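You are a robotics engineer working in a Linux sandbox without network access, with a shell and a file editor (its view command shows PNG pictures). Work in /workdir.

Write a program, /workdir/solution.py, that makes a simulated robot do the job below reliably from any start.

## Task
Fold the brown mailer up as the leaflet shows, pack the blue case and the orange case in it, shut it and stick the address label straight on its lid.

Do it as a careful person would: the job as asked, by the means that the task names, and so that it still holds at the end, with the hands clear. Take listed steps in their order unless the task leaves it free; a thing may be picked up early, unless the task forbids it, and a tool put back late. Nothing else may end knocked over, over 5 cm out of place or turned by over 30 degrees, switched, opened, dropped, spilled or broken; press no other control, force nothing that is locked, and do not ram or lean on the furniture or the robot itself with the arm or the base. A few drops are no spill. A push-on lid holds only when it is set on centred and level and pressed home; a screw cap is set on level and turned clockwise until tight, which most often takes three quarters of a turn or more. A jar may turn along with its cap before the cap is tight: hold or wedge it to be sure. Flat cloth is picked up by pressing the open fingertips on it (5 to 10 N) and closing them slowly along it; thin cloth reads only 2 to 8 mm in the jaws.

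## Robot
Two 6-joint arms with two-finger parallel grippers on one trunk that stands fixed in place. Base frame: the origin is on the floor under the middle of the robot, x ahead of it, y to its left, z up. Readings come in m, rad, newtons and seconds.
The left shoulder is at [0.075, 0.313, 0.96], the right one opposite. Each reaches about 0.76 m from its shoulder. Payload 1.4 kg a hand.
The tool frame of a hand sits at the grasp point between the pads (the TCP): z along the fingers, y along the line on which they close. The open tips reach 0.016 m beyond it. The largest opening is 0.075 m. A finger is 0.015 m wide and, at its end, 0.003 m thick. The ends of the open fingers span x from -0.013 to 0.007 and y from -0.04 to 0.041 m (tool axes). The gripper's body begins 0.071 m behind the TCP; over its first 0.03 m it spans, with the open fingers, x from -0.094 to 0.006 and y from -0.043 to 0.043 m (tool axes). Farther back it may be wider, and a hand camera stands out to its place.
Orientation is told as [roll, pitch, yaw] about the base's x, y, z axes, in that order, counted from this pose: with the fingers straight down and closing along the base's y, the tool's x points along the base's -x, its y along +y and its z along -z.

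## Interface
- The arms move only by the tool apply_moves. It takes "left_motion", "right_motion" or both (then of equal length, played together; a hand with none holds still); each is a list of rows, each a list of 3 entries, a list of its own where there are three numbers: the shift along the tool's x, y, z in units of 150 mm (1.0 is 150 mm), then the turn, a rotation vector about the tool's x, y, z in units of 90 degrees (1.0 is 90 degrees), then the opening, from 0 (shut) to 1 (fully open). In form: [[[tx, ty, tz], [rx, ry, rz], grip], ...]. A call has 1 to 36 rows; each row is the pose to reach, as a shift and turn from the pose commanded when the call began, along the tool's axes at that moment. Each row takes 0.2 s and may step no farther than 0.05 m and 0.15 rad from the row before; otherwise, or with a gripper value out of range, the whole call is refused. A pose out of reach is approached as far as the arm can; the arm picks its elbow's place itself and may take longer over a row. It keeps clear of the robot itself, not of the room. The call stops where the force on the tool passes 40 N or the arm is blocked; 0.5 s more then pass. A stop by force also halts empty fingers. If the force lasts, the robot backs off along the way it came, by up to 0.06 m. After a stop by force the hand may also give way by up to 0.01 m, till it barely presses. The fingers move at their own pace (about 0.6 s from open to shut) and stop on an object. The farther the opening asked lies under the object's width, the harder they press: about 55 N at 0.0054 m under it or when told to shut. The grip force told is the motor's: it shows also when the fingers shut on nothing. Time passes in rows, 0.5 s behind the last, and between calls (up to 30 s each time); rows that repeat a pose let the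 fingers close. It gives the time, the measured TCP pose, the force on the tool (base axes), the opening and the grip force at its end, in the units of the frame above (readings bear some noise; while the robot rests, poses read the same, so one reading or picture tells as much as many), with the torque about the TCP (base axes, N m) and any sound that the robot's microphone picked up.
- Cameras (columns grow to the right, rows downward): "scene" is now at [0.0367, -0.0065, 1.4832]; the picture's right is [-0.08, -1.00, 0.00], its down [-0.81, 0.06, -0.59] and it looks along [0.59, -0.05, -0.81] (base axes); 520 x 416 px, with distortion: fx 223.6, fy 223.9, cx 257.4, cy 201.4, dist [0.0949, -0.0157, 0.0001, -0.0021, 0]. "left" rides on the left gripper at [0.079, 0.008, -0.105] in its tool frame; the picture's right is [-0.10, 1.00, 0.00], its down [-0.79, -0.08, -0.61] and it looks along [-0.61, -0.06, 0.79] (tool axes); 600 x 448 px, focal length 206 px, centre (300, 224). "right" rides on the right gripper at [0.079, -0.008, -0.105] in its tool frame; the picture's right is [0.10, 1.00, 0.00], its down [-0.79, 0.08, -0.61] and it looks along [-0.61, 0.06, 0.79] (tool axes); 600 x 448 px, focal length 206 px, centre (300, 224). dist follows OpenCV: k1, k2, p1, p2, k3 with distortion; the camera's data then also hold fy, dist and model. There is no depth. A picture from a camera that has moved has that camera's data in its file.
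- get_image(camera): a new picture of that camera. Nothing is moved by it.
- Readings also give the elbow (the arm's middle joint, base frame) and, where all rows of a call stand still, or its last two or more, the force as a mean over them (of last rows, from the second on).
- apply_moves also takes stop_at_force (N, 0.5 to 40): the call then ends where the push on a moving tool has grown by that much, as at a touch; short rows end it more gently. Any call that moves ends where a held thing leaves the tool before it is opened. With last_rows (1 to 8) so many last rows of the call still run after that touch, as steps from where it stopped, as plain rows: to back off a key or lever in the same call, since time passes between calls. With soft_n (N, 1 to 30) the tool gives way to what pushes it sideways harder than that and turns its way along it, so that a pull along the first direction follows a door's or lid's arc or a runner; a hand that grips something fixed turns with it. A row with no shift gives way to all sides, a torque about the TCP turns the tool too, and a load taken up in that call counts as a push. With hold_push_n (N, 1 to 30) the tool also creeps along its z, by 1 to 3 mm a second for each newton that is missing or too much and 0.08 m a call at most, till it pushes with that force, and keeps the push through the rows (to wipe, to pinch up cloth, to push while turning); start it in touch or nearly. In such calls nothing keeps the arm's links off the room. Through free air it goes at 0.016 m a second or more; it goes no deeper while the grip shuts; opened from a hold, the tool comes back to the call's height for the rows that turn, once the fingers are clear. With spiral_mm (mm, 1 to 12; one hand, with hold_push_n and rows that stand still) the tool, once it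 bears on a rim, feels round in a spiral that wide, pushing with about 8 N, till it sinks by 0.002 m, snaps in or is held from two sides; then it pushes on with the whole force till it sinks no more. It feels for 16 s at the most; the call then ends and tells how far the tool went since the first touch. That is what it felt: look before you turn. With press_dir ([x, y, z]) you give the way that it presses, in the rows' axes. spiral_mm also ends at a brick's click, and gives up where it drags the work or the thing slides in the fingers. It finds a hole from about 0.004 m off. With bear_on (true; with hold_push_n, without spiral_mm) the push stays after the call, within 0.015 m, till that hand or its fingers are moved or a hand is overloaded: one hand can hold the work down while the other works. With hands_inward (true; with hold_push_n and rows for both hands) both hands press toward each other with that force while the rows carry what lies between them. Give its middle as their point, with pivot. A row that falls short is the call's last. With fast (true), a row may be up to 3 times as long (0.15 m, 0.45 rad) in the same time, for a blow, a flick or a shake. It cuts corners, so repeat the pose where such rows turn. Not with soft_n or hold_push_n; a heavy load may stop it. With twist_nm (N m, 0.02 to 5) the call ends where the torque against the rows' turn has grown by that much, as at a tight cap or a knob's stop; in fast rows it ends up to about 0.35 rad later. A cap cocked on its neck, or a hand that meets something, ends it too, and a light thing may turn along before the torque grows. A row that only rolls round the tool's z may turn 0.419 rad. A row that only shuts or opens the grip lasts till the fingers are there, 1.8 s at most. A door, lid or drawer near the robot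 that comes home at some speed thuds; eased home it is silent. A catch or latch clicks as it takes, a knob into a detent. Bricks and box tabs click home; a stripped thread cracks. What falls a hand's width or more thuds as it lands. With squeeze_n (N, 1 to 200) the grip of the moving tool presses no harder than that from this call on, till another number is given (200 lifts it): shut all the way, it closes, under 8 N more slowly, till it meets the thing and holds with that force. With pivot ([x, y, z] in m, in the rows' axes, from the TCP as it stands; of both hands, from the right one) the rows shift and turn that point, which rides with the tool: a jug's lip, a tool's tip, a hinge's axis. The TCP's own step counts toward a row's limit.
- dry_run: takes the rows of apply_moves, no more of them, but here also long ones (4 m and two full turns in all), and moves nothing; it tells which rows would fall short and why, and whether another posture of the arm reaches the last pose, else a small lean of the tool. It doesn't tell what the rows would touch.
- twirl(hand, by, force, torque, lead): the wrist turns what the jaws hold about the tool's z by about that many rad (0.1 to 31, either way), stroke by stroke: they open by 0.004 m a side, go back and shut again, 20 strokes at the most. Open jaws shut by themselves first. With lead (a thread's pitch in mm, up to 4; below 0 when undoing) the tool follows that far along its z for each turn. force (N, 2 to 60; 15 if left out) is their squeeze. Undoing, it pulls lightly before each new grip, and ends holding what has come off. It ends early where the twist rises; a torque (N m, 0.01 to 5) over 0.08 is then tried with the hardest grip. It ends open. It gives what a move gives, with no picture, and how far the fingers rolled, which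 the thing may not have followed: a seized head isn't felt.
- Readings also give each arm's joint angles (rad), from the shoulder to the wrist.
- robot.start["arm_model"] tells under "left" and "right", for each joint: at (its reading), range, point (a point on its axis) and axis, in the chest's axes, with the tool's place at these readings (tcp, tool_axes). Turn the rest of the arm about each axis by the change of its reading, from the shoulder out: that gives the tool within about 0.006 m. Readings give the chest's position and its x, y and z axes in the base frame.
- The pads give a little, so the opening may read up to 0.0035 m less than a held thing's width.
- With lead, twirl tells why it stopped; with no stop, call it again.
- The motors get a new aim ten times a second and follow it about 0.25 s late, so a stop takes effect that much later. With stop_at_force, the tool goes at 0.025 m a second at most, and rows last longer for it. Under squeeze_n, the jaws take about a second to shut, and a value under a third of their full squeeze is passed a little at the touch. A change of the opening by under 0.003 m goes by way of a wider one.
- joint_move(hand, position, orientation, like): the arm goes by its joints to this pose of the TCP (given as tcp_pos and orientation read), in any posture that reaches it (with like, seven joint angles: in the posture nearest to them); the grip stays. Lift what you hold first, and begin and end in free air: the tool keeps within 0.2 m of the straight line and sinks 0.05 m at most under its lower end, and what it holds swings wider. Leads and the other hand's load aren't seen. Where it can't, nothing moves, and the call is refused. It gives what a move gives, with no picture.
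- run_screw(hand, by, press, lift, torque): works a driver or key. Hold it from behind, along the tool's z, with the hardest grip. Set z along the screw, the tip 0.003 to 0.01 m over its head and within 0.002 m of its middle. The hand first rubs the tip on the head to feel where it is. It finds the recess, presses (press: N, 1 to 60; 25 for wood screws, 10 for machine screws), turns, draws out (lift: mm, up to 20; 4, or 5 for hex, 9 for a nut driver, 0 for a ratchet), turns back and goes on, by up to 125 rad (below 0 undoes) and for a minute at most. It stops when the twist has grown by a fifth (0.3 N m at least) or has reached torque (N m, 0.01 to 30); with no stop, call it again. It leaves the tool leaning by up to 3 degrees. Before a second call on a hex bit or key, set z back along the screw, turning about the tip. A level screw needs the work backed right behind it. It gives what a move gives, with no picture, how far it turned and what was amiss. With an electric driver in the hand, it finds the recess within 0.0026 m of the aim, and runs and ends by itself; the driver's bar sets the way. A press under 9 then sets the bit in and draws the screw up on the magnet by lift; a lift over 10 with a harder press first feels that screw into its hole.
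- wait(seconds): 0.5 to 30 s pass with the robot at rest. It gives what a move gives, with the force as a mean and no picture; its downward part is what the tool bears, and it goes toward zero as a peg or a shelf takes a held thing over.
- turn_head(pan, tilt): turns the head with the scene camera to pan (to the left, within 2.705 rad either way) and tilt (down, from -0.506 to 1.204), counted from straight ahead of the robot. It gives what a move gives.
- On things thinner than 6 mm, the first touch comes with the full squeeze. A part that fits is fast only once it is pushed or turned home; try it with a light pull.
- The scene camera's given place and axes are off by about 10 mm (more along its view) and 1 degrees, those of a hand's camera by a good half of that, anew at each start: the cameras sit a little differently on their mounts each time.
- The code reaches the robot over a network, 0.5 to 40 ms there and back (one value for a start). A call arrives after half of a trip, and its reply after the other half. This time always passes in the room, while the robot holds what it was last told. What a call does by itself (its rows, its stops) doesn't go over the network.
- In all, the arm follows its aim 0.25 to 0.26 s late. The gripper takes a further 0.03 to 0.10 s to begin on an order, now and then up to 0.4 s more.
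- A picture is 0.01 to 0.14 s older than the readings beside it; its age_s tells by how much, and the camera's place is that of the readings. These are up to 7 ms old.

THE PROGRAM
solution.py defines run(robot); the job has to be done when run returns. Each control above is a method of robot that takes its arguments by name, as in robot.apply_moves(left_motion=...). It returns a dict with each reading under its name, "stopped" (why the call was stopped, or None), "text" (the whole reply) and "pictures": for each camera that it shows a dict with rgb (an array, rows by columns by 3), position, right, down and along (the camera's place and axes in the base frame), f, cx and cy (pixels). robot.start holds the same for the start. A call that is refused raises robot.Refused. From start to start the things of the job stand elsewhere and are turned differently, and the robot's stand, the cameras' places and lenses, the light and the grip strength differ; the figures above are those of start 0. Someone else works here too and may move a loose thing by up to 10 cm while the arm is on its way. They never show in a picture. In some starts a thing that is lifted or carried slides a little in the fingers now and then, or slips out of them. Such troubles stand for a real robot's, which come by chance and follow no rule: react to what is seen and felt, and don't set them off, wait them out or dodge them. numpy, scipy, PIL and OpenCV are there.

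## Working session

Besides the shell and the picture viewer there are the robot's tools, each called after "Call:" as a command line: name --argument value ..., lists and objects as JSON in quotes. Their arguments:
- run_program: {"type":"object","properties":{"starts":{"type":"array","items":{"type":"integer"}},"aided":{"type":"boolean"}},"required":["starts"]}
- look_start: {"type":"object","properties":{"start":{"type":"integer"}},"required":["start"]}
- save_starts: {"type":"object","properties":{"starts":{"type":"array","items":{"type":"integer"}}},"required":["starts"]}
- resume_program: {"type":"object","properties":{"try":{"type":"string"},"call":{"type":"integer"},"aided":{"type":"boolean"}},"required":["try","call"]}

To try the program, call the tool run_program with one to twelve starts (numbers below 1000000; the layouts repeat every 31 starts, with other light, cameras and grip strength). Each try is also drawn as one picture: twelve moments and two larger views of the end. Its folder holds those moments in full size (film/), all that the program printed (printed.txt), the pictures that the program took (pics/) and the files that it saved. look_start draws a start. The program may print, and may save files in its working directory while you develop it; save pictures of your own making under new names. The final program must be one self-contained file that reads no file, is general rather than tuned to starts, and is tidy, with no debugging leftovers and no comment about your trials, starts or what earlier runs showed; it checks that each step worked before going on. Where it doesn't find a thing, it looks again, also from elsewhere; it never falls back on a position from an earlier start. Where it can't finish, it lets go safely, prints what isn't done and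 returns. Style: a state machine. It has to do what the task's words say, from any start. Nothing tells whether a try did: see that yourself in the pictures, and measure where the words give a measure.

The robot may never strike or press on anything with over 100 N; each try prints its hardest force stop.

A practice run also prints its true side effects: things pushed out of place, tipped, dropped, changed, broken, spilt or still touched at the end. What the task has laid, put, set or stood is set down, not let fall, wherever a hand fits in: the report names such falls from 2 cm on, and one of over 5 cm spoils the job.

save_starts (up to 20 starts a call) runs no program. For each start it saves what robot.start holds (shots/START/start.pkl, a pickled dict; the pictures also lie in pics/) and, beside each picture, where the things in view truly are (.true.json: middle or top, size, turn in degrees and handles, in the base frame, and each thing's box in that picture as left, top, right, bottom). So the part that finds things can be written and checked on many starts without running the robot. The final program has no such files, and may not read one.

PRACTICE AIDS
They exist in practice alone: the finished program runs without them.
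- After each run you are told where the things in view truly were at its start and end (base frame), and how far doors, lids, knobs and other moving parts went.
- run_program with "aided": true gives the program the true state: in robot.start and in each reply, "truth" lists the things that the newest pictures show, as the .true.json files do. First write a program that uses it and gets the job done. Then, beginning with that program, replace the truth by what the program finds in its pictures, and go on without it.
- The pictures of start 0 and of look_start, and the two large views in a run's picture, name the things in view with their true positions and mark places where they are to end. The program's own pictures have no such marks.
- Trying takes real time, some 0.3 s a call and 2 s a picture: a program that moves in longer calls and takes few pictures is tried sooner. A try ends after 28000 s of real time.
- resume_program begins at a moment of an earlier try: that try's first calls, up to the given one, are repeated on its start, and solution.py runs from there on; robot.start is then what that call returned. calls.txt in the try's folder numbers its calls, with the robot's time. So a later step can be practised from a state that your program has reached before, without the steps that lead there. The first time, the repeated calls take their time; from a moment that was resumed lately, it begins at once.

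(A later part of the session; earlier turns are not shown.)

Call:
run_program --starts '[70,73,74,75,76,77,78,79,80,81,82,83]' --aided true

```text
start 70: the program ran to its end; ended at 855 s after 462 calls; force stops 1, the hardest at 40 N; side effects: none; picture: runs/124_start70/film.png
truly, at the start (base frame, m): brown mailer middle [0.374, 0.108, 0.741], turned -141.0 degrees; blue case middle [0.39, 0.335, 0.748], turned -32.0 degrees; brown mailer inside top [0.376, 0.105, 0.743], turned -141.0 degrees; orange case middle [0.56, 0.272, 0.748], turned -86.0 degrees; address label middle [0.348, -0.263, 0.815], turned -53.0 degrees; brown mailer right inner wall middle [0.24, 0.0, 0.741], turned to -0.0 degrees (shut 90.0, open 0.0); brown mailer right wall top middle [0.264, 0.019, 0.741], turned to -0.0 degrees (shut 90.0, open 0.0); brown mailer right outer wall middle [0.288, 0.038, 0.741], turned to -0.0 degrees (shut 90.0, open 0.0); brown mailer right back ear middle [0.343, -0.014, 0.741], turned to 0.0 degrees (shut 90.0, open 0.0); brown mailer right front ear middle [0.248, 0.103, 0.741], turned to -0.0 degrees (shut 90.0, open 0.0); brown mailer right lid wing middle [0.399, -0.068, 0.741], turned to 0.0 degrees (shut 90.0, open 0.0); brown mailer back wall middle [0.422, 0.048, 0.741], turned to -0.0 degrees (shut 90.0, open 0.0); brown mailer front wall middle [0.325, 0.168, 0.741], turned to 0.0 degrees (shut 90.0, open 0.0); brown mailer left front ear middle [0.405, 0.231, 0.741], turned to -0.0 degrees (shut 90.0, open 0.0); brown mailer lid middle [0.47, -0.01, 0.741], turned to -0.0 degrees (shut 90.0, open 0.0); label feeder middle [0.386, -0.234, 0.777], turned -53.0 degrees
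truly, at the end (base frame, m): brown mailer middle [0.434, 0.07, 0.741], turned -77.0 degrees; address label middle [0.439, 0.051, 0.796], turned -78.0 degrees; yellow lead middle [0.313, 0.562, 0.743]; green lead middle [0.397, 0.562, 0.743]; label feeder middle [0.386, -0.234, 0.777], turned -53.0 degrees; green knurled adaptor middle [0.46, -0.625, 0.767], turned -90.0 degrees; brown mailer left wall top middle [0.417, 0.148, 0.797], turned to 82.1 degrees (shut 90.0, open 0.0); yellow plug middle [0.29, 0.688, 0.747], turned 5.0 degrees; yellow plug middle [0.336, 0.688, 0.747], turned 1.0 degrees; brown mailer left front ear middle [0.385, 0.141, 0.77], turned to 89.8 degrees (shut 90.0, open 0.0); brown mailer left outer wall middle [0.416, 0.151, 0.769], turned to 89.5 degrees (shut 90.0, open 0.0); green plug middle [0.374, 0.688, 0.747], turned 178.0 degrees; brown mailer left inner wall middle [0.417, 0.144, 0.771], turned to 97.0 degrees (shut 90.0, open 0.0); green plug middle [0.42, 0.688, 0.747], turned 1.0 degrees; yellow knurled adaptor middle [0.58, -0.625, 0.767], turned -90.0 degrees; fittings board middle [0.55, -0.655, 0.748], turned -90.0 degrees
truly, parts that move: brown mailer right inner wall turns from 90 (shut) to 0 (open) degrees: -0 at the start, -0 to 107.9 on the way, 99.4 at the end; brown mailer right wall top turns from 90 (shut) to 0 (open) degrees: -0 at the start, -0 to 85.8 on the way, 79.7 at the end; brown mailer right outer wall turns from 90 (shut) to 0 (open) degrees: -0 at the start, -1.5 to 91 on the way, 89.6 at the end; brown mailer right back ear turns from 90 (shut) to 0 (open) degrees: 0 at the start, -4.7 to 156.8 on the way, 89.4 at the end; brown mailer right front ear turns from 90 (shut) to 0 (open) degrees: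 -0 at the start, -0 to 149.5 on the way, 89.7 at the end; brown mailer right lid wing turns from 90 (shut) to 0 (open) degrees: 0 at the start, 0 to 172 on the way, 99.3 at the end; brown mailer back wall turns from 90 (shut) to 0 (open) degrees: -0 at the start, -0 to 139.7 on the way, 91.4 at the end; brown mailer front wall turns from 90 (shut) to 0 (open) degrees: 0 at the start, -3.3 to 86.9 on the way, 81.6 at the end

start 73: the program ran to its end; ended at 839 s after 459 calls; force stops 0; side effects: none; picture: runs/124_start73/film.png
truly, at the start (base frame, m): brown mailer middle [0.414, 0.058, 0.741], turned 37.0 degrees; blue case middle [0.458, 0.371, 0.748], turned -168.0 degrees; brown mailer inside top [0.412, 0.062, 0.743], turned 37.0 degrees; orange case middle [0.652, 0.268, 0.748], turned 16.0 degrees; address label middle [0.445, -0.245, 0.815], turned -93.0 degrees; brown mailer lid middle [0.322, 0.18, 0.741], turned to -0.0 degrees (shut 90.0, open 0.0); brown mailer left wall top middle [0.3, -0.027, 0.741], turned to -0.0 degrees (shut 90.0, open 0.0); brown mailer left inner wall middle [0.276, -0.045, 0.741], turned to -0.0 degrees (shut 90.0, open 0.0); brown mailer left front ear middle [0.378, -0.063, 0.741], turned to -0.0 degrees (shut 90.0, open 0.0); brown mailer right lid wing middle [0.396, 0.236, 0.741], turned to 0.0 degrees (shut 90.0, open 0.0); brown mailer left outer wall middle [0.325, -0.008, 0.741], turned to -0.0 degrees (shut 90.0, open 0.0); brown mailer tuck flap middle [0.28, 0.238, 0.741], turned to -0.0 degrees (shut 90.0, open 0.0); brown mailer back wall middle [0.368, 0.12, 0.741], turned to -0.0 degrees (shut 90.0, open 0.0); brown mailer right back ear middle [0.45, 0.18, 0.741], turned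 to 0.0 degrees (shut 90.0, open 0.0); brown mailer left lid wing middle [0.249, 0.125, 0.741], turned to 0.0 degrees (shut 90.0, open 0.0); brown mailer left back ear middle [0.288, 0.058, 0.741], turned to 0.0 degrees (shut 90.0, open 0.0)
truly, at the end (base frame, m): brown mailer middle [0.465, 0.059, 0.741], turned -77.0 degrees; address label middle [0.474, 0.04, 0.796], turned -77.0 degrees; yellow lead middle [0.363, 0.562, 0.743]; green lead middle [0.447, 0.562, 0.743]; label feeder middle [0.493, -0.248, 0.777], turned -93.0 degrees; yellow plug middle [0.34, 0.688, 0.747], turned 5.0 degrees; brown mailer left wall top middle [0.447, 0.137, 0.797], turned to 82.1 degrees (shut 90.0, open 0.0); yellow plug middle [0.386, 0.688, 0.747], turned 1.0 degrees; green knurled adaptor middle [0.51, -0.625, 0.767], turned -90.0 degrees; brown mailer left front ear middle [0.415, 0.129, 0.77], turned to 89.8 degrees (shut 90.0, open 0.0); green plug middle [0.424, 0.688, 0.747], turned 177.0 degrees; brown mailer left outer wall middle [0.446, 0.14, 0.769], turned to 89.5 degrees (shut 90.0, open 0.0); brown mailer left inner wall middle [0.448, 0.133, 0.771], turned to 97.1 degrees (shut 90.0, open 0.0); green plug middle [0.47, 0.688, 0.747], turned 1.0 degrees; brown mailer lid middle [0.465, 0.059, 0.794], turned to 91.4 degrees (shut 90.0, open 0.0)
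truly, parts that move: brown mailer lid turns from 90 (shut) to 0 (open) degrees: -0 at the start, -2 to 91.4 on the way, 91.4 at the end; brown mailer left wall top turns from 90 (shut) to 0 (open) degrees: -0 at the start, -3.4 to 90.9 on the way, 82.1 at the end; brown mailer left inner wall turns from 90 (shut) to 0 (open) degrees: -0 at the start, -4.9 to 109.9 on the way, 97.1 at the end; brown mailer left front ear turns from 90 (shut) to 0 (open) degrees: -0 at the start, -0.7 to 151.5 on the way, 89.8 at the end; brown mailer right lid wing turns from 90 (shut) to 0 (open) degrees: 0 at the start, 0 to 172 on the way, 100.3 at the end; brown mailer left outer wall turns from 90 (shut) to 0 (open) degrees: -0 at the start, -0 to 90.5 on the way, 89.5 at the end; brown mailer tuck flap turns from 90 (shut) to 0 (open) degrees: -0 at the start, -0 to 116.9 on the way, 87.9 at the end; brown mailer back wall turns from 90 (shut) to 0 (open) degrees: -0 at the start, -0 to 140.1 on the way, 91.4 at the end

start 74: the program ran to its end; ended at 528 s after 304 calls; force stops 0; side effects: none; picture: runs/124_start74/film.png
truly, at the start (base frame, m): brown mailer middle [0.38, 0.001, 0.741], turned -118.0 degrees; blue case middle [0.309, 0.281, 0.748], turned 117.0 degrees; brown mailer inside top [0.383, -0.001, 0.743], turned -118.0 degrees; orange case middle [0.427, 0.333, 0.748], turned 79.0 degrees; address label middle [0.48, -0.281, 0.815], turned -79.0 degrees; brown mailer left front ear middle [0.36, 0.126, 0.741], turned to -0.0 degrees (shut 90.0, open 0.0); brown mailer left inner wall middle [0.46, 0.153, 0.741], turned to -0.0 degrees (shut 90.0, open 0.0); brown mailer left wall top middle [0.446, 0.126, 0.741], turned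 to -0.0 degrees (shut 90.0, open 0.0); brown mailer left outer wall middle [0.431, 0.099, 0.741], turned to -0.0 degrees (shut 90.0, open 0.0); green knurled adaptor middle [0.46, -0.675, 0.767], turned -90.0 degrees; brown mailer front wall middle [0.312, 0.037, 0.741], turned to 0.0 degrees (shut 90.0, open 0.0); label feeder middle [0.527, -0.272, 0.777], turned -79.0 degrees; brown mailer left back ear middle [0.494, 0.055, 0.741], turned to 0.0 degrees (shut 90.0, open 0.0); yellow lead middle [0.313, 0.512, 0.743]; green lead middle [0.397, 0.512, 0.743]; yellow knurled adaptor middle [0.58, -0.675, 0.767], turned -90.0 degrees
truly, at the end (base frame, m): brown mailer middle [0.446, 0.059, 0.741], turned -77.0 degrees; blue case middle [0.295, 0.352, 0.748], turned 114.0 degrees; brown mailer inside top [0.45, 0.06, 0.743], turned -77.0 degrees; orange case middle [0.453, 0.033, 0.751], turned 103.0 degrees; address label middle [0.48, -0.281, 0.815], turned -79.0 degrees; yellow lead middle [0.313, 0.512, 0.743]; green lead middle [0.397, 0.512, 0.743]; yellow plug middle [0.29, 0.638, 0.747], turned 5.0 degrees; yellow plug middle [0.336, 0.638, 0.747], turned 1.0 degrees; green plug middle [0.374, 0.638, 0.747], turned 177.0 degrees; green plug middle [0.42, 0.638, 0.747], turned 1.0 degrees; brown mailer left lid wing middle [0.486, 0.162, 0.844], turned to 1.3 degrees (shut 90.0, open 0.0); label feeder middle [0.527, -0.272, 0.777], turned -79.0 degrees; brown mailer left wall top middle [0.428, 0.137, 0.797], turned to 81.1 degrees (shut 90.0, open 0.0); brown mailer left inner wall middle [0.429, 0.134, 0.771], turned to 98.1 degrees (shut 90.0, open 0.0); green knurled adaptor middle [0.46, -0.675, 0.767], turned -90.0 degrees
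truly, parts that move: brown mailer left front ear turns from 90 (shut) to 0 (open) degrees: -0 at the start, -0.9 to 155.3 on the way, 89.3 at the end; brown mailer left inner wall turns from 90 (shut) to 0 (open) degrees: -0 at the start, -3.1 to 108.6 on the way, 98.1 at the end; brown mailer left wall top turns from 90 (shut) to 0 (open) degrees: -0 at the start, -2.4 to 92.2 on the way, 81.1 at the end; brown mailer left outer wall turns from 90 (shut) to 0 (open) degrees: -0 at the start, -0 to 90.5 on the way, 89.5 at the end; brown mailer front wall turns from 90 (shut) to 0 (open) degrees: 0 at the start, -3 to 89.4 on the way, 81.8 at the end; brown mailer left back ear turns from 90 (shut) to 0 (open) degrees: 0 at the start, -5.2 to 153.3 on the way, 89.3 at the end; brown mailer right inner wall turns from 90 (shut) to 0 (open) degrees: -0 at the start, -0 to 111.1 on the way, 99.4 at the end; brown mailer back wall turns from 90 (shut) to 0 (open) degrees: -0 at the start, -0 to 139.6 on the way, 82.5 at the end
Stopped, as the blue case is out of reach. Not done: blue case, lid, label.

start 75: the program ran to its end; ended at 874 s after 479 calls; force stops 0; side effects: none; picture: runs/124_start75/film.png
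truly, at the start (base frame, m): brown mailer middle [0.431, -0.007, 0.741], turned -88.0 degrees; blue case middle [0.578, 0.268, 0.748], turned 11.0 degrees; brown mailer inside top [0.435, -0.006, 0.743], turned -88.0 degrees; orange case middle [0.593, 0.175, 0.748], turned 90.0 degrees; address label middle [0.512, -0.339, 0.815], turned -79.0 degrees; brown mailer right front ear middle [0.359, -0.11, 0.741], turned to -0.0 degrees (shut 90.0, open 0.0); brown mailer front wall middle [0.354, -0.009, 0.741], turned to 0.0 degrees (shut 90.0, open 0.0); brown mailer right outer wall middle [0.434, -0.118, 0.741], turned to -0.0 degrees (shut 90.0, open 0.0); brown mailer right wall top middle [0.435, -0.148, 0.741], turned to -0.0 degrees (shut 90.0, open 0.0); brown mailer right inner wall middle [0.436, -0.178, 0.741], turned to -0.0 degrees (shut 90.0, open 0.0); brown mailer left front ear middle [0.352, 0.092, 0.741], turned to -0.0 degrees (shut 90.0, open 0.0); brown mailer right back ear middle [0.51, -0.106, 0.741], turned to 0.0 degrees (shut 90.0, open 0.0); brown mailer back wall middle [0.508, -0.004, 0.741], turned to -0.0 degrees (shut 90.0, open 0.0); yellow lead middle [0.363, 0.462, 0.743]; yellow plug middle [0.34, 0.588, 0.747], turned 5.0 degrees; brown mailer left outer wall middle [0.428, 0.104, 0.741], turned to -0.0 degrees (shut 90.0, open 0.0)
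truly, at the end (base frame, m): brown mailer middle [0.43, 0.085, 0.741], turned -81.0 degrees; address label middle [0.436, 0.067, 0.796], turned -81.0 degrees; yellow lead middle [0.363, 0.462, 0.743]; green lead middle [0.447, 0.462, 0.743]; yellow plug middle [0.34, 0.588, 0.747], turned 5.0 degrees; yellow plug middle [0.386, 0.588, 0.747], turned 1.0 degrees; green plug middle [0.424, 0.588, 0.747], turned 177.0 degrees; green plug middle [0.47, 0.588, 0.747], turned 1.0 degrees; brown mailer left wall top middle [0.417, 0.164, 0.797], turned to 82.2 degrees (shut 90.0, open 0.0); label feeder middle [0.559, -0.33, 0.777], turned -79.0 degrees; brown mailer left front ear middle [0.386, 0.159, 0.77], turned to 89.8 degrees (shut 90.0, open 0.0); brown mailer left outer wall middle [0.417, 0.168, 0.769], turned to 89.5 degrees (shut 90.0, open 0.0); brown mailer left inner wall middle [0.418, 0.161, 0.771], turned to 97.0 degrees (shut 90.0, open 0.0); brown mailer lid middle [0.43, 0.085, 0.794], turned to 91.4 degrees (shut 90.0, open 0.0); brown mailer front wall middle [0.377, 0.077, 0.768], turned to 81.6 degrees (shut 90.0, open 0.0); brown mailer tuck flap middle [0.384, 0.078, 0.768], turned to 87.9 degrees (shut 90.0, open 0.0)
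truly, parts that move: brown mailer right front ear turns from 90 (shut) to 0 (open) degrees: -0 at the start, -0 to 158.6 on the way, 89.7 at the end; brown mailer front wall turns from 90 (shut) to 0 (open) degrees: 0 at the start, -5.6 to 86.3 on the way, 81.6 at the end; brown mailer right outer wall turns from 90 (shut) to 0 (open) degrees: -0 at the start, -1.7 to 91.4 on the way, 89.6 at the end; brown mailer right wall top turns from 90 (shut) to 0 (open) degrees: -0 at the start, -0 to 86.4 on the way, 79.6 at the end; brown mailer right inner wall turns from 90 (shut) to 0 (open) degrees: -0 at the start, -0 to 106.7 on the way, 99.5 at the end; brown mailer left front ear turns from 90 (shut) to 0 (open) degrees: -0 at the start, -1.4 to 150.3 on the way, 89.8 at the end; brown mailer right back ear turns from 90 (shut) to 0 (open) degrees: 0 at the start, -5.4 to 154.8 on the way, 89.4 at the end; brown mailer back wall turns from 90 (shut) to 0 (open) degrees: -0 at the start, -0 to 140.3 on the way, 91.4 at the end

start 76: the program ran to its end; ended at 861 s after 473 calls; force stops 1, the hardest at 40 N; side effects: none; picture: runs/124_start76/film.png
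truly, at the start (base frame, m): brown mailer middle [0.494, 0.058, 0.741], turned 151.0 degrees; blue case middle [0.64, 0.26, 0.748], turned -171.0 degrees; brown mailer inside top [0.492, 0.054, 0.743], turned 151.0 degrees; orange case middle [0.487, 0.303, 0.748], turned 31.0 degrees; address label middle [0.488, -0.35, 0.815], turned -90.0 degrees; brown mailer right inner wall middle [0.343, 0.141, 0.741], turned to -0.0 degrees (shut 90.0, open 0.0); brown mailer right wall top middle [0.37, 0.126, 0.741], turned to -0.0 degrees (shut 90.0, open 0.0); brown mailer right front ear middle [0.441, 0.173, 0.741], turned to -0.0 degrees (shut 90.0, open 0.0); brown mailer right outer wall middle [0.397, 0.111, 0.741], turned to -0.0 degrees (shut 90.0, open 0.0); brown mailer tuck flap middle [0.386, -0.139, 0.741], turned to -0.0 degrees (shut 90.0, open 0.0); brown mailer right lid wing middle [0.34, -0.032, 0.741], turned to 0.0 degrees (shut 90.0, open 0.0); brown mailer lid middle [0.421, -0.076, 0.741], turned to -0.0 degrees (shut 90.0, open 0.0); brown mailer right back ear middle [0.369, 0.04, 0.741], turned to 0.0 degrees (shut 90.0, open 0.0); brown mailer back wall middle [0.457, -0.01, 0.741], turned to -0.0 degrees (shut 90.0, open 0.0); brown mailer left lid wing middle [0.501, -0.12, 0.741], turned to 0.0 degrees (shut 90.0, open 0.0); brown mailer front wall middle [0.531, 0.125, 0.741], turned to 0.0 degrees (shut 90.0, open 0.0)
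truly, at the end (base frame, m): brown mailer middle [0.452, 0.062, 0.741], turned -81.0 degrees; address label middle [0.46, 0.043, 0.796], turned -82.0 degrees; yellow lead middle [0.363, 0.462, 0.743]; green lead middle [0.447, 0.462, 0.743]; yellow plug middle [0.34, 0.588, 0.747], turned 5.0 degrees; yellow plug middle [0.386, 0.588, 0.747], turned 1.0 degrees; green plug middle [0.424, 0.588, 0.747], turned 177.0 degrees; label feeder middle [0.536, -0.35, 0.777], turned -90.0 degrees; brown mailer left wall top middle [0.44, 0.141, 0.797], turned to 79.4 degrees (shut 90.0, open 0.0); brown mailer left front ear middle [0.409, 0.136, 0.77], turned to 89.8 degrees (shut 90.0, open 0.0); brown mailer left outer wall middle [0.44, 0.145, 0.769], turned to 89.6 degrees (shut 90.0, open 0.0); brown mailer left inner wall middle [0.441, 0.138, 0.771], turned to 99.7 degrees (shut 90.0, open 0.0); brown mailer lid middle [0.453, 0.062, 0.794], turned to 91.4 degrees (shut 90.0, open 0.0); brown mailer front wall middle [0.399, 0.054, 0.768], turned to 81.3 degrees (shut 90.0, open 0.0); brown mailer tuck flap middle [0.406, 0.055, 0.768], turned to 87.9 degrees (shut 90.0, open 0.0); green knurled adaptor middle [0.51, -0.725, 0.767], turned -90.0 degrees
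truly, parts that move: brown mailer right inner wall turns from 90 (shut) to 0 (open) degrees: -0 at the start, -0 to 111.3 on the way, 100.1 at the end; brown mailer right wall top turns from 90 (shut) to 0 (open) degrees: -0 at the start, -0.1 to 84.3 on the way, 79 at the end; brown mailer right front ear turns from 90 (shut) to 0 (open) degrees: -0 at the start, -0 to 153.5 on the way, 89.8 at the end; brown mailer right outer wall turns from 90 (shut) to 0 (open) degrees: -0 at the start, -1.5 to 91.6 on the way, 89.6 at the end; brown mailer tuck flap turns from 90 (shut) to 0 (open) degrees: -0 at the start, -0 to 116.9 on the way, 87.9 at the end; brown mailer right lid wing turns from 90 (shut) to 0 (open) degrees: 0 at the start, -0.1 to 172 on the way, 100.3 at the end; brown mailer lid turns from 90 (shut) to 0 (open) degrees: -0 at the start, -2.6 to 91.4 on the way, 91.4 at the end; brown mailer right back ear turns from 90 (shut) to 0 (open) degrees: 0 at the start, -5 to 160.8 on the way, 89.4 at the end

start 77: the program ran to its end; ended at 839 s after 454 calls; force stops 0; side effects: none; picture: runs/124_start77/film.png
truly, at the start (base frame, m): brown mailer middle [0.453, 0.031, 0.741], turned -75.0 degrees; blue case middle [0.419, 0.301, 0.748], turned 51.0 degrees; brown mailer inside top [0.456, 0.032, 0.743], turned -75.0 degrees; orange case middle [0.526, 0.36, 0.748], turned 132.0 degrees; address label middle [0.565, -0.223, 0.815], turned -101.0 degrees; brown mailer right front ear middle [0.405, -0.086, 0.741], turned to -0.0 degrees (shut 90.0, open 0.0); brown mailer front wall middle [0.378, 0.011, 0.741], turned to 0.0 degrees (shut 90.0, open 0.0); brown mailer left inner wall middle [0.409, 0.197, 0.741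], turned to -0.0 degrees (shut 90.0, open 0.0); brown mailer left wall top middle [0.416, 0.168, 0.741], turned to -0.0 degrees (shut 90.0, open 0.0); brown mailer right outer wall middle [0.481, -0.077, 0.741], turned to -0.0 degrees (shut 90.0, open 0.0); brown mailer left front ear middle [0.354, 0.11, 0.741], turned to -0.0 degrees (shut 90.0, open 0.0); brown mailer right wall top middle [0.489, -0.106, 0.741], turned to -0.0 degrees (shut 90.0, open 0.0); brown mailer left outer wall middle [0.424, 0.138, 0.741], turned to -0.0 degrees (shut 90.0, open 0.0); brown mailer right inner wall middle [0.496, -0.135, 0.741], turned to -0.0 degrees (shut 90.0, open 0.0); brown mailer left back ear middle [0.5, 0.148, 0.741], turned to 0.0 degrees (shut 90.0, open 0.0); brown mailer right back ear middle [0.551, -0.048, 0.741], turned to 0.0 degrees (shut 90.0, open 0.0)
truly, at the end (base frame, m): brown mailer middle [0.449, 0.061, 0.741], turned -79.0 degrees; address label middle [0.455, 0.042, 0.796], turned -79.0 degrees; yellow lead middle [0.413, 0.562, 0.743]; green lead middle [0.497, 0.562, 0.743]; brown mailer left wall top middle [0.434, 0.14, 0.797], turned to 81.6 degrees (shut 90.0, open 0.0); yellow plug middle [0.39, 0.688, 0.747], turned 5.0 degrees; brown mailer left front ear middle [0.403, 0.134, 0.77], turned to 89.8 degrees (shut 90.0, open 0.0); brown mailer left outer wall middle [0.434, 0.143, 0.769], turned to 89.5 degrees (shut 90.0, open 0.0); yellow plug middle [0.436, 0.688, 0.747], turned 1.0 degrees; brown mailer left inner wall middle [0.435, 0.136, 0.771], turned to 97.5 degrees (shut 90.0, open 0.0); green plug middle [0.474, 0.688, 0.747], turned 177.0 degrees; green knurled adaptor middle [0.56, -0.625, 0.767], turned -90.0 degrees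; green plug middle [0.52, 0.688, 0.747], turned 1.0 degrees; label feeder middle [0.612, -0.232, 0.777], turned -101.0 degrees; brown mailer lid middle [0.449, 0.061, 0.794], turned to 91.4 degrees (shut 90.0, open 0.0); brown mailer front wall middle [0.397, 0.051, 0.768], turned to 81.5 degrees (shut 90.0, open 0.0)
truly, parts that move: brown mailer right front ear turns from 90 (shut) to 0 (open) degrees: -0 at the start, -0 to 158.7 on the way, 89.8 at the end; brown mailer front wall turns from 90 (shut) to 0 (open) degrees: 0 at the start, -4.1 to 85.9 on the way, 81.5 at the end; brown mailer left inner wall turns from 90 (shut) to 0 (open) degrees: -0 at the start, -4.1 to 108.4 on the way, 97.5 at the end; brown mailer left wall top turns from 90 (shut) to 0 (open) degrees: -0 at the start, -3.4 to 92.7 on the way, 81.6 at the end; brown mailer right outer wall turns from 90 (shut) to 0 (open) degrees: -0 at the start, -2.4 to 91 on the way, 89.6 at the end; brown mailer left front ear turns from 90 (shut) to 0 (open) degrees: -0 at the start, -1.4 to 151.2 on the way, 89.8 at the end; brown mailer right wall top turns from 90 (shut) to 0 (open) degrees: -0 at the start, -0 to 85.4 on the way, 80.3 at the end; brown mailer left outer wall turns from 90 (shut) to 0 (open) degrees: -0 at the start, -0 to 90.5 on the way, 89.5 at the end

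start 78: the program ran to its end; ended at 820 s after 460 calls; force stops 1, the hardest at 40 N; side effects: none; picture: runs/124_start78/film.png
truly, at the start (base frame, m): brown mailer middle [0.496, -0.005, 0.741], turned 27.0 degrees; blue case middle [0.428, 0.292, 0.748], turned 93.0 degrees; brown mailer inside top [0.494, -0.001, 0.743], turned 27.0 degrees; orange case middle [0.69, 0.323, 0.748], turned -52.0 degrees; address label middle [0.675, -0.228, 0.815], turned -57.0 degrees; brown mailer left inner wall middle [0.343, -0.083, 0.741], turned to -0.0 degrees (shut 90.0, open 0.0); brown mailer left wall top middle [0.37, -0.069, 0.741], turned to -0.0 degrees (shut 90.0, open 0.0); brown mailer tuck flap middle [0.394, 0.195, 0.741], turned to -0.0 degrees (shut 90.0, open 0.0); brown mailer left outer wall middle [0.397, -0.055, 0.741], turned to -0.0 degrees (shut 90.0, open 0.0); brown mailer left front ear middle [0.44, -0.118, 0.741], turned to -0.0 degrees (shut 90.0, open 0.0); brown mailer left lid wing middle [0.345, 0.089, 0.741], turned to 0.0 degrees (shut 90.0, open 0.0); brown mailer left back ear middle [0.372, 0.016, 0.741], turned to 0.0 degrees (shut 90.0, open 0.0); brown mailer lid middle [0.427, 0.131, 0.741], turned to -0.0 degrees (shut 90.0, open 0.0); brown mailer right lid wing middle [0.508, 0.173, 0.741], turned to 0.0 degrees (shut 90.0, open 0.0); brown mailer front wall middle [0.531, -0.073, 0.741], turned to 0.0 degrees (shut 90.0, open 0.0); brown mailer back wall middle [0.461, 0.064, 0.741], turned to -0.0 degrees (shut 90.0, open 0.0)
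truly, at the end (base frame, m): brown mailer middle [0.448, 0.093, 0.741], turned -82.0 degrees; address label middle [0.454, 0.074, 0.796], turned -82.0 degrees; yellow lead middle [0.413, 0.512, 0.743]; green lead middle [0.497, 0.512, 0.743]; yellow plug middle [0.39, 0.638, 0.747], turned 5.0 degrees; brown mailer left wall top middle [0.436, 0.172, 0.797], turned to 81.1 degrees (shut 90.0, open 0.0); yellow plug middle [0.436, 0.638, 0.747], turned 1.0 degrees; brown mailer left front ear middle [0.405, 0.167, 0.77], turned to 89.8 degrees (shut 90.0, open 0.0); brown mailer left outer wall middle [0.436, 0.176, 0.769], turned to 89.5 degrees (shut 90.0, open 0.0); brown mailer left inner wall middle [0.437, 0.168, 0.771], turned to 98.0 degrees (shut 90.0, open 0.0); brown mailer lid middle [0.448, 0.093, 0.794], turned to 91.4 degrees (shut 90.0, open 0.0); brown mailer front wall middle [0.395, 0.085, 0.768], turned to 81.5 degrees (shut 90.0, open 0.0); brown mailer tuck flap middle [0.402, 0.086, 0.768], turned to 87.9 degrees (shut 90.0, open 0.0); green knurled adaptor middle [0.56, -0.675, 0.767], turned -90.0 degrees
truly, parts that move: brown mailer left inner wall turns from 90 (shut) to 0 (open) degrees: -0 at the start, -1.6 to 110.3 on the way, 98 at the end; brown mailer left wall top turns from 90 (shut) to 0 (open) degrees: -0 at the start, -1.4 to 90.7 on the way, 81.1 at the end; brown mailer tuck flap turns from 90 (shut) to 0 (open) degrees: -0 at the start, -0 to 113.7 on the way, 87.9 at the end; brown mailer left outer wall turns from 90 (shut) to 0 (open) degrees: -0 at the start, -0 to 90.5 on the way, 89.5 at the end; brown mailer left front ear turns from 90 (shut) to 0 (open) degrees: -0 at the start, -0.7 to 152.3 on the way, 89.8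 at the end; brown mailer left lid wing turns from 90 (shut) to 0 (open) degrees: 0 at the start, -0.1 to 172 on the way, 100.3 at the end; brown mailer left back ear turns from 90 (shut) to 0 (open) degrees: 0 at the start, -5 to 155.2 on the way, 89.4 at the end; brown mailer lid turns from 90 (shut) to 0 (open) degrees: -0 at the start, -2.8 to 91.4 on the way, 91.4 at the end

start 79: the program ran to its end; ended at 911 s after 479 calls; force stops 0; side effects: none; picture: runs/124_start79/film.png
truly, at the start (base frame, m): brown mailer middle [0.527, -0.126, 0.741], turned 13.0 degrees; blue case middle [0.359, 0.137, 0.748], turned -65.0 degrees; brown mailer inside top [0.526, -0.122, 0.743], turned 13.0 degrees; orange case middle [0.415, 0.305, 0.748], turned -175.0 degrees; address label middle [0.414, -0.359, 0.815], turned -78.0 degrees; brown mailer left inner wall middle [0.36, -0.165, 0.741], turned to -0.0 degrees (shut 90.0, open 0.0); brown mailer left wall top middle [0.389, -0.158, 0.741], turned to -0.0 degrees (shut 90.0, open 0.0); brown mailer left lid wing middle [0.403, 0.002, 0.741], turned to 0.0 degrees (shut 90.0, open 0.0); brown mailer left outer wall middle [0.419, -0.151, 0.741], turned to -0.0 degrees (shut 90.0, open 0.0); brown mailer tuck flap middle [0.476, 0.092, 0.741], turned to -0.0 degrees (shut 90.0, open 0.0); brown mailer left back ear middle [0.411, -0.075, 0.741], turned to 0.0 degrees (shut 90.0, open 0.0); brown mailer left front ear middle [0.445, -0.223, 0.741], turned to -0.0 degrees (shut 90.0, open 0.0); brown mailer lid middle [0.493, 0.022, 0.741], turned to -0.0 degrees (shut 90.0, open 0.0); label feeder middle [0.461, -0.349, 0.777], turned -78.0 degrees; brown mailer back wall middle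 [0.51, -0.051, 0.741], turned to -0.0 degrees (shut 90.0, open 0.0); brown mailer front wall middle [0.544, -0.201, 0.741], turned to 0.0 degrees (shut 90.0, open 0.0)
truly, at the end (base frame, m): brown mailer middle [0.473, 0.058, 0.741], turned -82.0 degrees; address label middle [0.477, 0.041, 0.796], turned -83.0 degrees; yellow lead middle [0.363, 0.462, 0.743]; label feeder middle [0.461, -0.349, 0.777], turned -78.0 degrees; green lead middle [0.447, 0.462, 0.743]; yellow plug middle [0.34, 0.588, 0.747], turned 5.0 degrees; yellow plug middle [0.386, 0.588, 0.747], turned 1.0 degrees; green plug middle [0.424, 0.588, 0.747], turned 177.0 degrees; brown mailer left wall top middle [0.462, 0.137, 0.797], turned to 82.0 degrees (shut 90.0, open 0.0); brown mailer left front ear middle [0.43, 0.133, 0.77], turned to 89.8 degrees (shut 90.0, open 0.0); brown mailer left outer wall middle [0.461, 0.141, 0.769], turned to 89.5 degrees (shut 90.0, open 0.0); brown mailer left inner wall middle [0.462, 0.134, 0.771], turned to 97.2 degrees (shut 90.0, open 0.0); green knurled adaptor middle [0.51, -0.725, 0.767], turned -90.0 degrees; brown mailer lid middle [0.473, 0.058, 0.794], turned to 91.4 degrees (shut 90.0, open 0.0); brown mailer front wall middle [0.42, 0.051, 0.768], turned to 81.4 degrees (shut 90.0, open 0.0)
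truly, parts that move: brown mailer left inner wall turns from 90 (shut) to 0 (open) degrees: -0 at the start, -2.2 to 109.8 on the way, 97.2 at the end; brown mailer left wall top turns from 90 (shut) to 0 (open) degrees: -0 at the start, -2 to 91.3 on the way, 82 at the end; brown mailer left lid wing turns from 90 (shut) to 0 (open) degrees: 0 at the start, 0 to 172 on the way, 100.2 at the end; brown mailer left outer wall turns from 90 (shut) to 0 (open) degrees: -0 at the start, -0 to 90.5 on the way, 89.5 at the end; brown mailer tuck flap turns from 90 (shut) to 0 (open) degrees: -0 at the start, -0 to 116.8 on the way, 87.9 at the end; brown mailer left back ear turns from 90 (shut) to 0 (open) degrees: 0 at the start, -5.2 to 160.2 on the way, 89.4 at the end; brown mailer left front ear turns from 90 (shut) to 0 (open) degrees: -0 at the start, -0.9 to 152.3 on the way, 89.8 at the end; brown mailer lid turns from 90 (shut) to 0 (open) degrees: -0 at the start, -2.9 to 91.4 on the way, 91.4 at the end

start 80: the program ran to its end; ended at 813 s after 441 calls; force stops 0; side effects: none; picture: runs/124_start80/film.png
truly, at the start (base frame, m): brown mailer middle [0.469, 0.081, 0.741], turned -121.0 degrees; blue case middle [0.453, 0.359, 0.748], turned 55.0 degrees; brown mailer inside top [0.472, 0.079, 0.743], turned -121.0 degrees; orange case middle [0.565, 0.391, 0.748], turned 101.0 degrees; address label middle [0.62, -0.189, 0.815], turned -80.0 degrees; yellow lead middle [0.363, 0.612, 0.743]; yellow plug middle [0.34, 0.738, 0.747], turned 5.0 degrees; yellow plug middle [0.386, 0.738, 0.747], turned 1.0 degrees; green lead middle [0.447, 0.612, 0.743]; brown mailer right inner wall middle [0.38, -0.066, 0.741], turned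 to -0.0 degrees (shut 90.0, open 0.0); brown mailer right front ear middle [0.352, 0.033, 0.741], turned to -0.0 degrees (shut 90.0, open 0.0); brown mailer right wall top middle [0.396, -0.04, 0.741], turned to -0.0 degrees (shut 90.0, open 0.0); brown mailer right outer wall middle [0.412, -0.014, 0.741], turned to -0.0 degrees (shut 90.0, open 0.0); green plug middle [0.424, 0.738, 0.747], turned 178.0 degrees; green plug middle [0.47, 0.738, 0.747], turned 1.0 degrees; brown mailer right back ear middle [0.481, -0.044, 0.741], turned to 0.0 degrees (shut 90.0, open 0.0)
truly, at the end (base frame, m): brown mailer middle [0.443, 0.06, 0.741], turned -83.0 degrees; address label middle [0.448, 0.041, 0.796], turned -84.0 degrees; yellow lead middle [0.363, 0.612, 0.743]; green lead middle [0.447, 0.612, 0.743]; green knurled adaptor middle [0.51, -0.575, 0.767], turned -90.0 degrees; brown mailer left wall top middle [0.433, 0.14, 0.797], turned to 79.8 degrees (shut 90.0, open 0.0); brown mailer left front ear middle [0.402, 0.136, 0.77], turned to 89.8 degrees (shut 90.0, open 0.0); brown mailer left outer wall middle [0.433, 0.143, 0.769], turned to 89.6 degrees (shut 90.0, open 0.0); brown mailer left inner wall middle [0.434, 0.136, 0.771], turned to 99.4 degrees (shut 90.0, open 0.0); yellow plug middle [0.34, 0.738, 0.747], turned 5.0 degrees; yellow plug middle [0.386, 0.738, 0.747], turned 1.0 degrees; green plug middle [0.424, 0.738, 0.747], turned 178.0 degrees; yellow knurled adaptor middle [0.63, -0.575, 0.767], turned -90.0 degrees; fittings board middle [0.6, -0.605, 0.748], turned -90.0 degrees; brown mailer lid middle [0.443, 0.06, 0.794], turned to 91.4 degrees (shut 90.0, open 0.0); brown mailer front wall middle [0.39, 0.054, 0.768], turned to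 81.3 degrees (shut 90.0, open 0.0)
truly, parts that move: brown mailer right inner wall turns from 90 (shut) to 0 (open) degrees: -0 at the start, -0 to 109.9 on the way, 99.5 at the end; brown mailer right front ear turns from 90 (shut) to 0 (open) degrees: -0 at the start, -0 to 161.9 on the way, 89.8 at the end; brown mailer right wall top turns from 90 (shut) to 0 (open) degrees: -0 at the start, -0.1 to 86.6 on the way, 79.7 at the end; brown mailer right outer wall turns from 90 (shut) to 0 (open) degrees: -0 at the start, -1.9 to 91.6 on the way, 89.6 at the end; brown mailer right back ear turns from 90 (shut) to 0 (open) degrees: 0 at the start, -5.5 to 155.2 on the way, 89.4 at the end; brown mailer left front ear turns from 90 (shut) to 0 (open) degrees: -0 at the start, -1.3 to 150.8 on the way, 89.8 at the end; brown mailer front wall turns from 90 (shut) to 0 (open) degrees: 0 at the start, -5.2 to 86 on the way, 81.3 at the end; brown mailer left inner wall turns from 90 (shut) to 0 (open) degrees: -0 at the start, -3.9 to 109.6 on the way, 99.4 at the end

start 81: the program ran to its end; ended at 844 s after 453 calls; force stops 0; side effects: none; picture: runs/124_start81/film.png
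truly, at the start (base frame, m): brown mailer middle [0.336, 0.004, 0.741], turned -102.0 degrees; blue case middle [0.596, 0.039, 0.748], turned -116.0 degrees; brown mailer inside top [0.34, 0.003, 0.743], turned -102.0 degrees; orange case middle [0.451, 0.257, 0.748], turned -117.0 degrees; address label middle [0.559, -0.372, 0.815], turned -75.0 degrees; brown mailer left inner wall middle [0.372, 0.172, 0.741], turned to -0.0 degrees (shut 90.0, open 0.0); brown mailer left wall top middle [0.366, 0.143, 0.741], turned to -0.0 degrees (shut 90.0, open 0.0); brown mailer left outer wall middle [0.36, 0.113, 0.741], turned to -0.0 degrees (shut 90.0, open 0.0); brown mailer left front ear middle [0.284, 0.119, 0.741], turned to -0.0 degrees (shut 90.0, open 0.0); brown mailer left back ear middle [0.431, 0.088, 0.741], turned to 0.0 degrees (shut 90.0, open 0.0); brown mailer right wall top middle [0.307, -0.134, 0.741], turned to -0.0 degrees (shut 90.0, open 0.0); brown mailer right outer wall middle [0.313, -0.104, 0.741], turned to -0.0 degrees (shut 90.0, open 0.0); brown mailer right inner wall middle [0.3, -0.164, 0.741], turned to -0.0 degrees (shut 90.0, open 0.0); brown mailer right front ear middle [0.241, -0.079, 0.741], turned to -0.0 degrees (shut 90.0, open 0.0); brown mailer right back ear middle [0.389, -0.111, 0.741], turned to 0.0 degrees (shut 90.0, open 0.0); brown mailer front wall middle [0.261, 0.02, 0.741], turned to 0.0 degrees (shut 90.0, open 0.0)
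truly, at the end (base frame, m): brown mailer middle [0.457, 0.058, 0.741], turned -81.0 degrees; address label middle [0.462, 0.039, 0.796], turned -81.0 degrees; yellow lead middle [0.313, 0.412, 0.743]; green lead middle [0.397, 0.412, 0.743]; yellow plug middle [0.29, 0.538, 0.747], turned 5.0 degrees; yellow plug middle [0.336, 0.538, 0.747], turned 1.0 degrees; green plug middle [0.374, 0.538, 0.747], turned 178.0 degrees; green plug middle [0.42, 0.538, 0.747], turned 1.0 degrees; brown mailer left wall top middle [0.444, 0.137, 0.797], turned to 81.3 degrees (shut 90.0, open 0.0); brown mailer left front ear middle [0.412, 0.131, 0.77], turned to 89.8 degrees (shut 90.0, open 0.0); brown mailer left outer wall middle [0.443, 0.14, 0.769], turned to 89.5 degrees (shut 90.0, open 0.0); label feeder middle [0.605, -0.36, 0.777], turned -75.0 degrees; brown mailer left inner wall middle [0.444, 0.133, 0.771], turned to 97.9 degrees (shut 90.0, open 0.0); brown mailer lid middle [0.457, 0.058, 0.794], turned to 91.4 degrees (shut 90.0, open 0.0); brown mailer front wall middle [0.404, 0.049, 0.768], turned to 81.5 degrees (shut 90.0, open 0.0); brown mailer tuck flap middle [0.411, 0.05, 0.768], turned to 87.9 degrees (shut 90.0, open 0.0)
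truly, parts that move: brown mailer left inner wall turns from 90 (shut) to 0 (open) degrees: -0 at the start, -2.1 to 109 on the way, 97.9 at the end; brown mailer left wall top turns from 90 (shut) to 0 (open) degrees: -0 at the start, -1.8 to 91.6 on the way, 81.3 at the end; brown mailer left outer wall turns from 90 (shut) to 0 (open) degrees: -0 at the start, -0 to 90.5 on the way, 89.5 at the end; brown mailer left front ear turns from 90 (shut) to 0 (open) degrees: -0 at the start, -0.9 to 156.7 on the way, 89.8 at the end; brown mailer left back ear turns from 90 (shut) to 0 (open) degrees: 0 at the start, -5.1 to 158.5 on the way, 89.4 at the end; brown mailer right wall top turns from 90 (shut) to 0 (open) degrees: -0 at the start, -0 to 84.5 on the way, 79.7 at the end; brown mailer right outer wall turns from 90 (shut) to 0 (open) degrees: -0 at the start, -1.6 to 91.2 on the way, 89.6 at the end; brown mailer right inner wall turns from 90 (shut) to 0 (open) degrees: -0 at the start, -0 to 111.6 on the way, 99.4 at the end

start 82: the program ran to its end; ended at 818 s after 446 calls; force stops 0; side effects: none; picture: runs/124_start82/film.png
truly, at the start (base frame, m): brown mailer middle [0.43, 0.042, 0.741], turned -112.0 degrees; blue case middle [0.373, 0.339, 0.748], turned 12.0 degrees; brown mailer inside top [0.434, 0.041, 0.743], turned -112.0 degrees; orange case middle [0.303, 0.249, 0.748], turned -85.0 degrees; address label middle [0.476, -0.232, 0.815], turned -100.0 degrees; brown mailer right inner wall middle [0.365, -0.117, 0.741], turned to -0.0 degrees (shut 90.0, open 0.0); brown mailer right wall top middle [0.377, -0.089, 0.741], turned to -0.0 degrees (shut 90.0, open 0.0); brown mailer right front ear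 middle [0.322, -0.023, 0.741], turned to -0.0 degrees (shut 90.0, open 0.0); brown mailer right outer wall middle [0.388, -0.061, 0.741], turned to -0.0 degrees (shut 90.0, open 0.0); brown mailer right back ear middle [0.462, -0.08, 0.741], turned to 0.0 degrees (shut 90.0, open 0.0); brown mailer left front ear middle [0.399, 0.165, 0.741], turned to -0.0 degrees (shut 90.0, open 0.0); brown mailer front wall middle [0.36, 0.071, 0.741], turned to 0.0 degrees (shut 90.0, open 0.0); brown mailer back wall middle [0.502, 0.013, 0.741], turned to -0.0 degrees (shut 90.0, open 0.0); label feeder middle [0.523, -0.241, 0.777], turned -100.0 degrees; brown mailer right lid wing middle [0.537, -0.101, 0.741], turned to 0.0 degrees (shut 90.0, open 0.0); brown mailer left outer wall middle [0.473, 0.145, 0.741], turned to -0.0 degrees (shut 90.0, open 0.0)
truly, at the end (base frame, m): brown mailer middle [0.447, 0.06, 0.741], turned -83.0 degrees; address label middle [0.453, 0.04, 0.796], turned -82.0 degrees; yellow lead middle [0.313, 0.562, 0.743]; green lead middle [0.397, 0.562, 0.743]; green knurled adaptor middle [0.46, -0.625, 0.767], turned -90.0 degrees; yellow plug middle [0.336, 0.688, 0.747], turned 1.0 degrees; brown mailer left wall top middle [0.437, 0.139, 0.797], turned to 83.7 degrees (shut 90.0, open 0.0); label feeder middle [0.523, -0.241, 0.777], turned -100.0 degrees; green plug middle [0.374, 0.688, 0.747], turned 177.0 degrees; brown mailer left front ear middle [0.405, 0.135, 0.77], turned to 89.8 degrees (shut 90.0, open 0.0); brown mailer left outer wall middle [0.436, 0.142, 0.769], turned to 89.5 degrees (shut 90.0, open 0.0); green plug middle [0.42, 0.688, 0.747], turned 1.0 degrees; brown mailer left inner wall middle [0.437, 0.135, 0.771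], turned to 95.5 degrees (shut 90.0, open 0.0); fittings board middle [0.55, -0.655, 0.748], turned -90.0 degrees; brown mailer lid middle [0.447, 0.06, 0.794], turned to 91.4 degrees (shut 90.0, open 0.0); brown mailer front wall middle [0.394, 0.053, 0.768], turned to 81.7 degrees (shut 90.0, open 0.0)
truly, parts that move: brown mailer right inner wall turns from 90 (shut) to 0 (open) degrees: -0 at the start, -0 to 111.6 on the way, 99.5 at the end; brown mailer right wall top turns from 90 (shut) to 0 (open) degrees: -0 at the start, -0 to 87.3 on the way, 79.6 at the end; brown mailer right front ear turns from 90 (shut) to 0 (open) degrees: -0 at the start, -0 to 154 on the way, 89.6 at the end; brown mailer right outer wall turns from 90 (shut) to 0 (open) degrees: -0 at the start, -1.9 to 91.1 on the way, 89.6 at the end; brown mailer right back ear turns from 90 (shut) to 0 (open) degrees: 0 at the start, -4.5 to 154.3 on the way, 89.4 at the end; brown mailer left front ear turns from 90 (shut) to 0 (open) degrees: -0 at the start, -1.3 to 156 on the way, 89.8 at the end; brown mailer front wall turns from 90 (shut) to 0 (open) degrees: 0 at the start, -3.9 to 85.7 on the way, 81.7 at the end; brown mailer back wall turns from 90 (shut) to 0 (open) degrees: -0 at the start, -0 to 139.8 on the way, 91.4 at the end

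start 83: the program ran to its end; ended at 825 s after 449 calls; force stops 2, the hardest at 40 N; side effects: none; picture: runs/124_start83/film.png
truly, at the start (base frame, m): brown mailer middle [0.296, 0.063, 0.741], turned -84.0 degrees; blue case middle [0.373, 0.293, 0.748], turned -24.0 degrees; brown mailer inside top [0.3, 0.063, 0.743], turned -84.0 degrees; orange case middle [0.518, 0.368, 0.748], turned -72.0 degrees; address label middle [0.515, -0.276, 0.815], turned -85.0 degrees; brown mailer right outer wall middle [0.308, -0.047, 0.741], turned to -0.0 degrees (shut 90.0, open 0.0); brown mailer right front ear middle [0.232, -0.046, 0.741], turned to -0.0 degrees (shut 90.0, open 0.0); brown mailer right wall top middle [0.311, -0.078, 0.741], turned to -0.0 degrees (shut 90.0, open 0.0); brown mailer left wall top middle [0.282, 0.204, 0.741], turned to -0.0 degrees (shut 90.0, open 0.0); brown mailer left inner wall middle [0.279, 0.234, 0.741], turned to -0.0 degrees (shut 90.0, open 0.0); brown mailer left back ear middle [0.361, 0.172, 0.741], turned to 0.0 degrees (shut 90.0, open 0.0); brown mailer right inner wall middle [0.314, -0.108, 0.741], turned to -0.0 degrees (shut 90.0, open 0.0); brown mailer left outer wall middle [0.285, 0.173, 0.741], turned to -0.0 degrees (shut 90.0, open 0.0); brown mailer right back ear middle [0.382, -0.03, 0.741], turned to 0.0 degrees (shut 90.0, open 0.0); brown mailer front wall middle [0.22, 0.055, 0.741], turned to 0.0 degrees (shut 90.0, open 0.0); brown mailer left lid wing middle [0.439, 0.17, 0.741], turned to 0.0 degrees (shut 90.0, open 0.0)
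truly, at the end (base frame, m): brown mailer middle [0.457, 0.065, 0.741], turned -81.0 degrees; address label middle [0.462, 0.046, 0.796], turned -81.0 degrees; yellow lead middle [0.263, 0.512, 0.743]; green lead middle [0.347, 0.512, 0.743]; yellow plug middle [0.286, 0.638, 0.747], turned 1.0 degrees; green plug middle [0.324, 0.638, 0.747], turned 178.0 degrees; green plug middle [0.37, 0.638, 0.747], turned 1.0 degrees; green knurled adaptor middle [0.41, -0.675, 0.767], turned -90.0 degrees; brown mailer left wall top middle [0.445, 0.144, 0.797], turned to 82.2 degrees (shut 90.0, open 0.0); label feeder middle [0.563, -0.271, 0.777], turned -85.0 degrees; brown mailer left front ear middle [0.413, 0.139, 0.77], turned to 89.8 degrees (shut 90.0, open 0.0); brown mailer left outer wall middle [0.444, 0.147, 0.769], turned to 89.5 degrees (shut 90.0, open 0.0); brown mailer left inner wall middle [0.445, 0.14, 0.771], turned to 97.0 degrees (shut 90.0, open 0.0); yellow knurled adaptor middle [0.53, -0.675, 0.767], turned -90.0 degrees; fittings board middle [0.5, -0.705, 0.748], turned -90.0 degrees; brown mailer lid middle [0.457, 0.065, 0.794], turned to 91.4 degrees (shut 90.0, open 0.0)
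truly, parts that move: brown mailer right outer wall turns from 90 (shut) to 0 (open) degrees: -0 at the start, -1.7 to 91.1 on the way, 89.6 at the end; brown mailer right front ear turns from 90 (shut) to 0 (open) degrees: -0 at the start, -1 to 159.7 on the way, 89.7 at the end; brown mailer right wall top turns from 90 (shut) to 0 (open) degrees: -0 at the start, -0 to 87.3 on the way, 79.2 at the end; brown mailer left wall top turns from 90 (shut) to 0 (open) degrees: -0 at the start, -2 to 95 on the way, 82.2 at the end; brown mailer left inner wall turns from 90 (shut) to 0 (open) degrees: -0 at the start, -3 to 108 on the way, 97 at the end; brown mailer left back ear turns from 90 (shut) to 0 (open) degrees: 0 at the start, -5.2 to 153.3 on the way, 89.4 at the end; brown mailer right inner wall turns from 90 (shut) to 0 (open) degrees: -0 at the start, -0 to 110.4 on the way, 99.9 at the end; brown mailer left outer wall turns from 90 (shut) to 0 (open) degrees: -0 at the start, -0 to 90.5 on the way, 89.5 at the end
```

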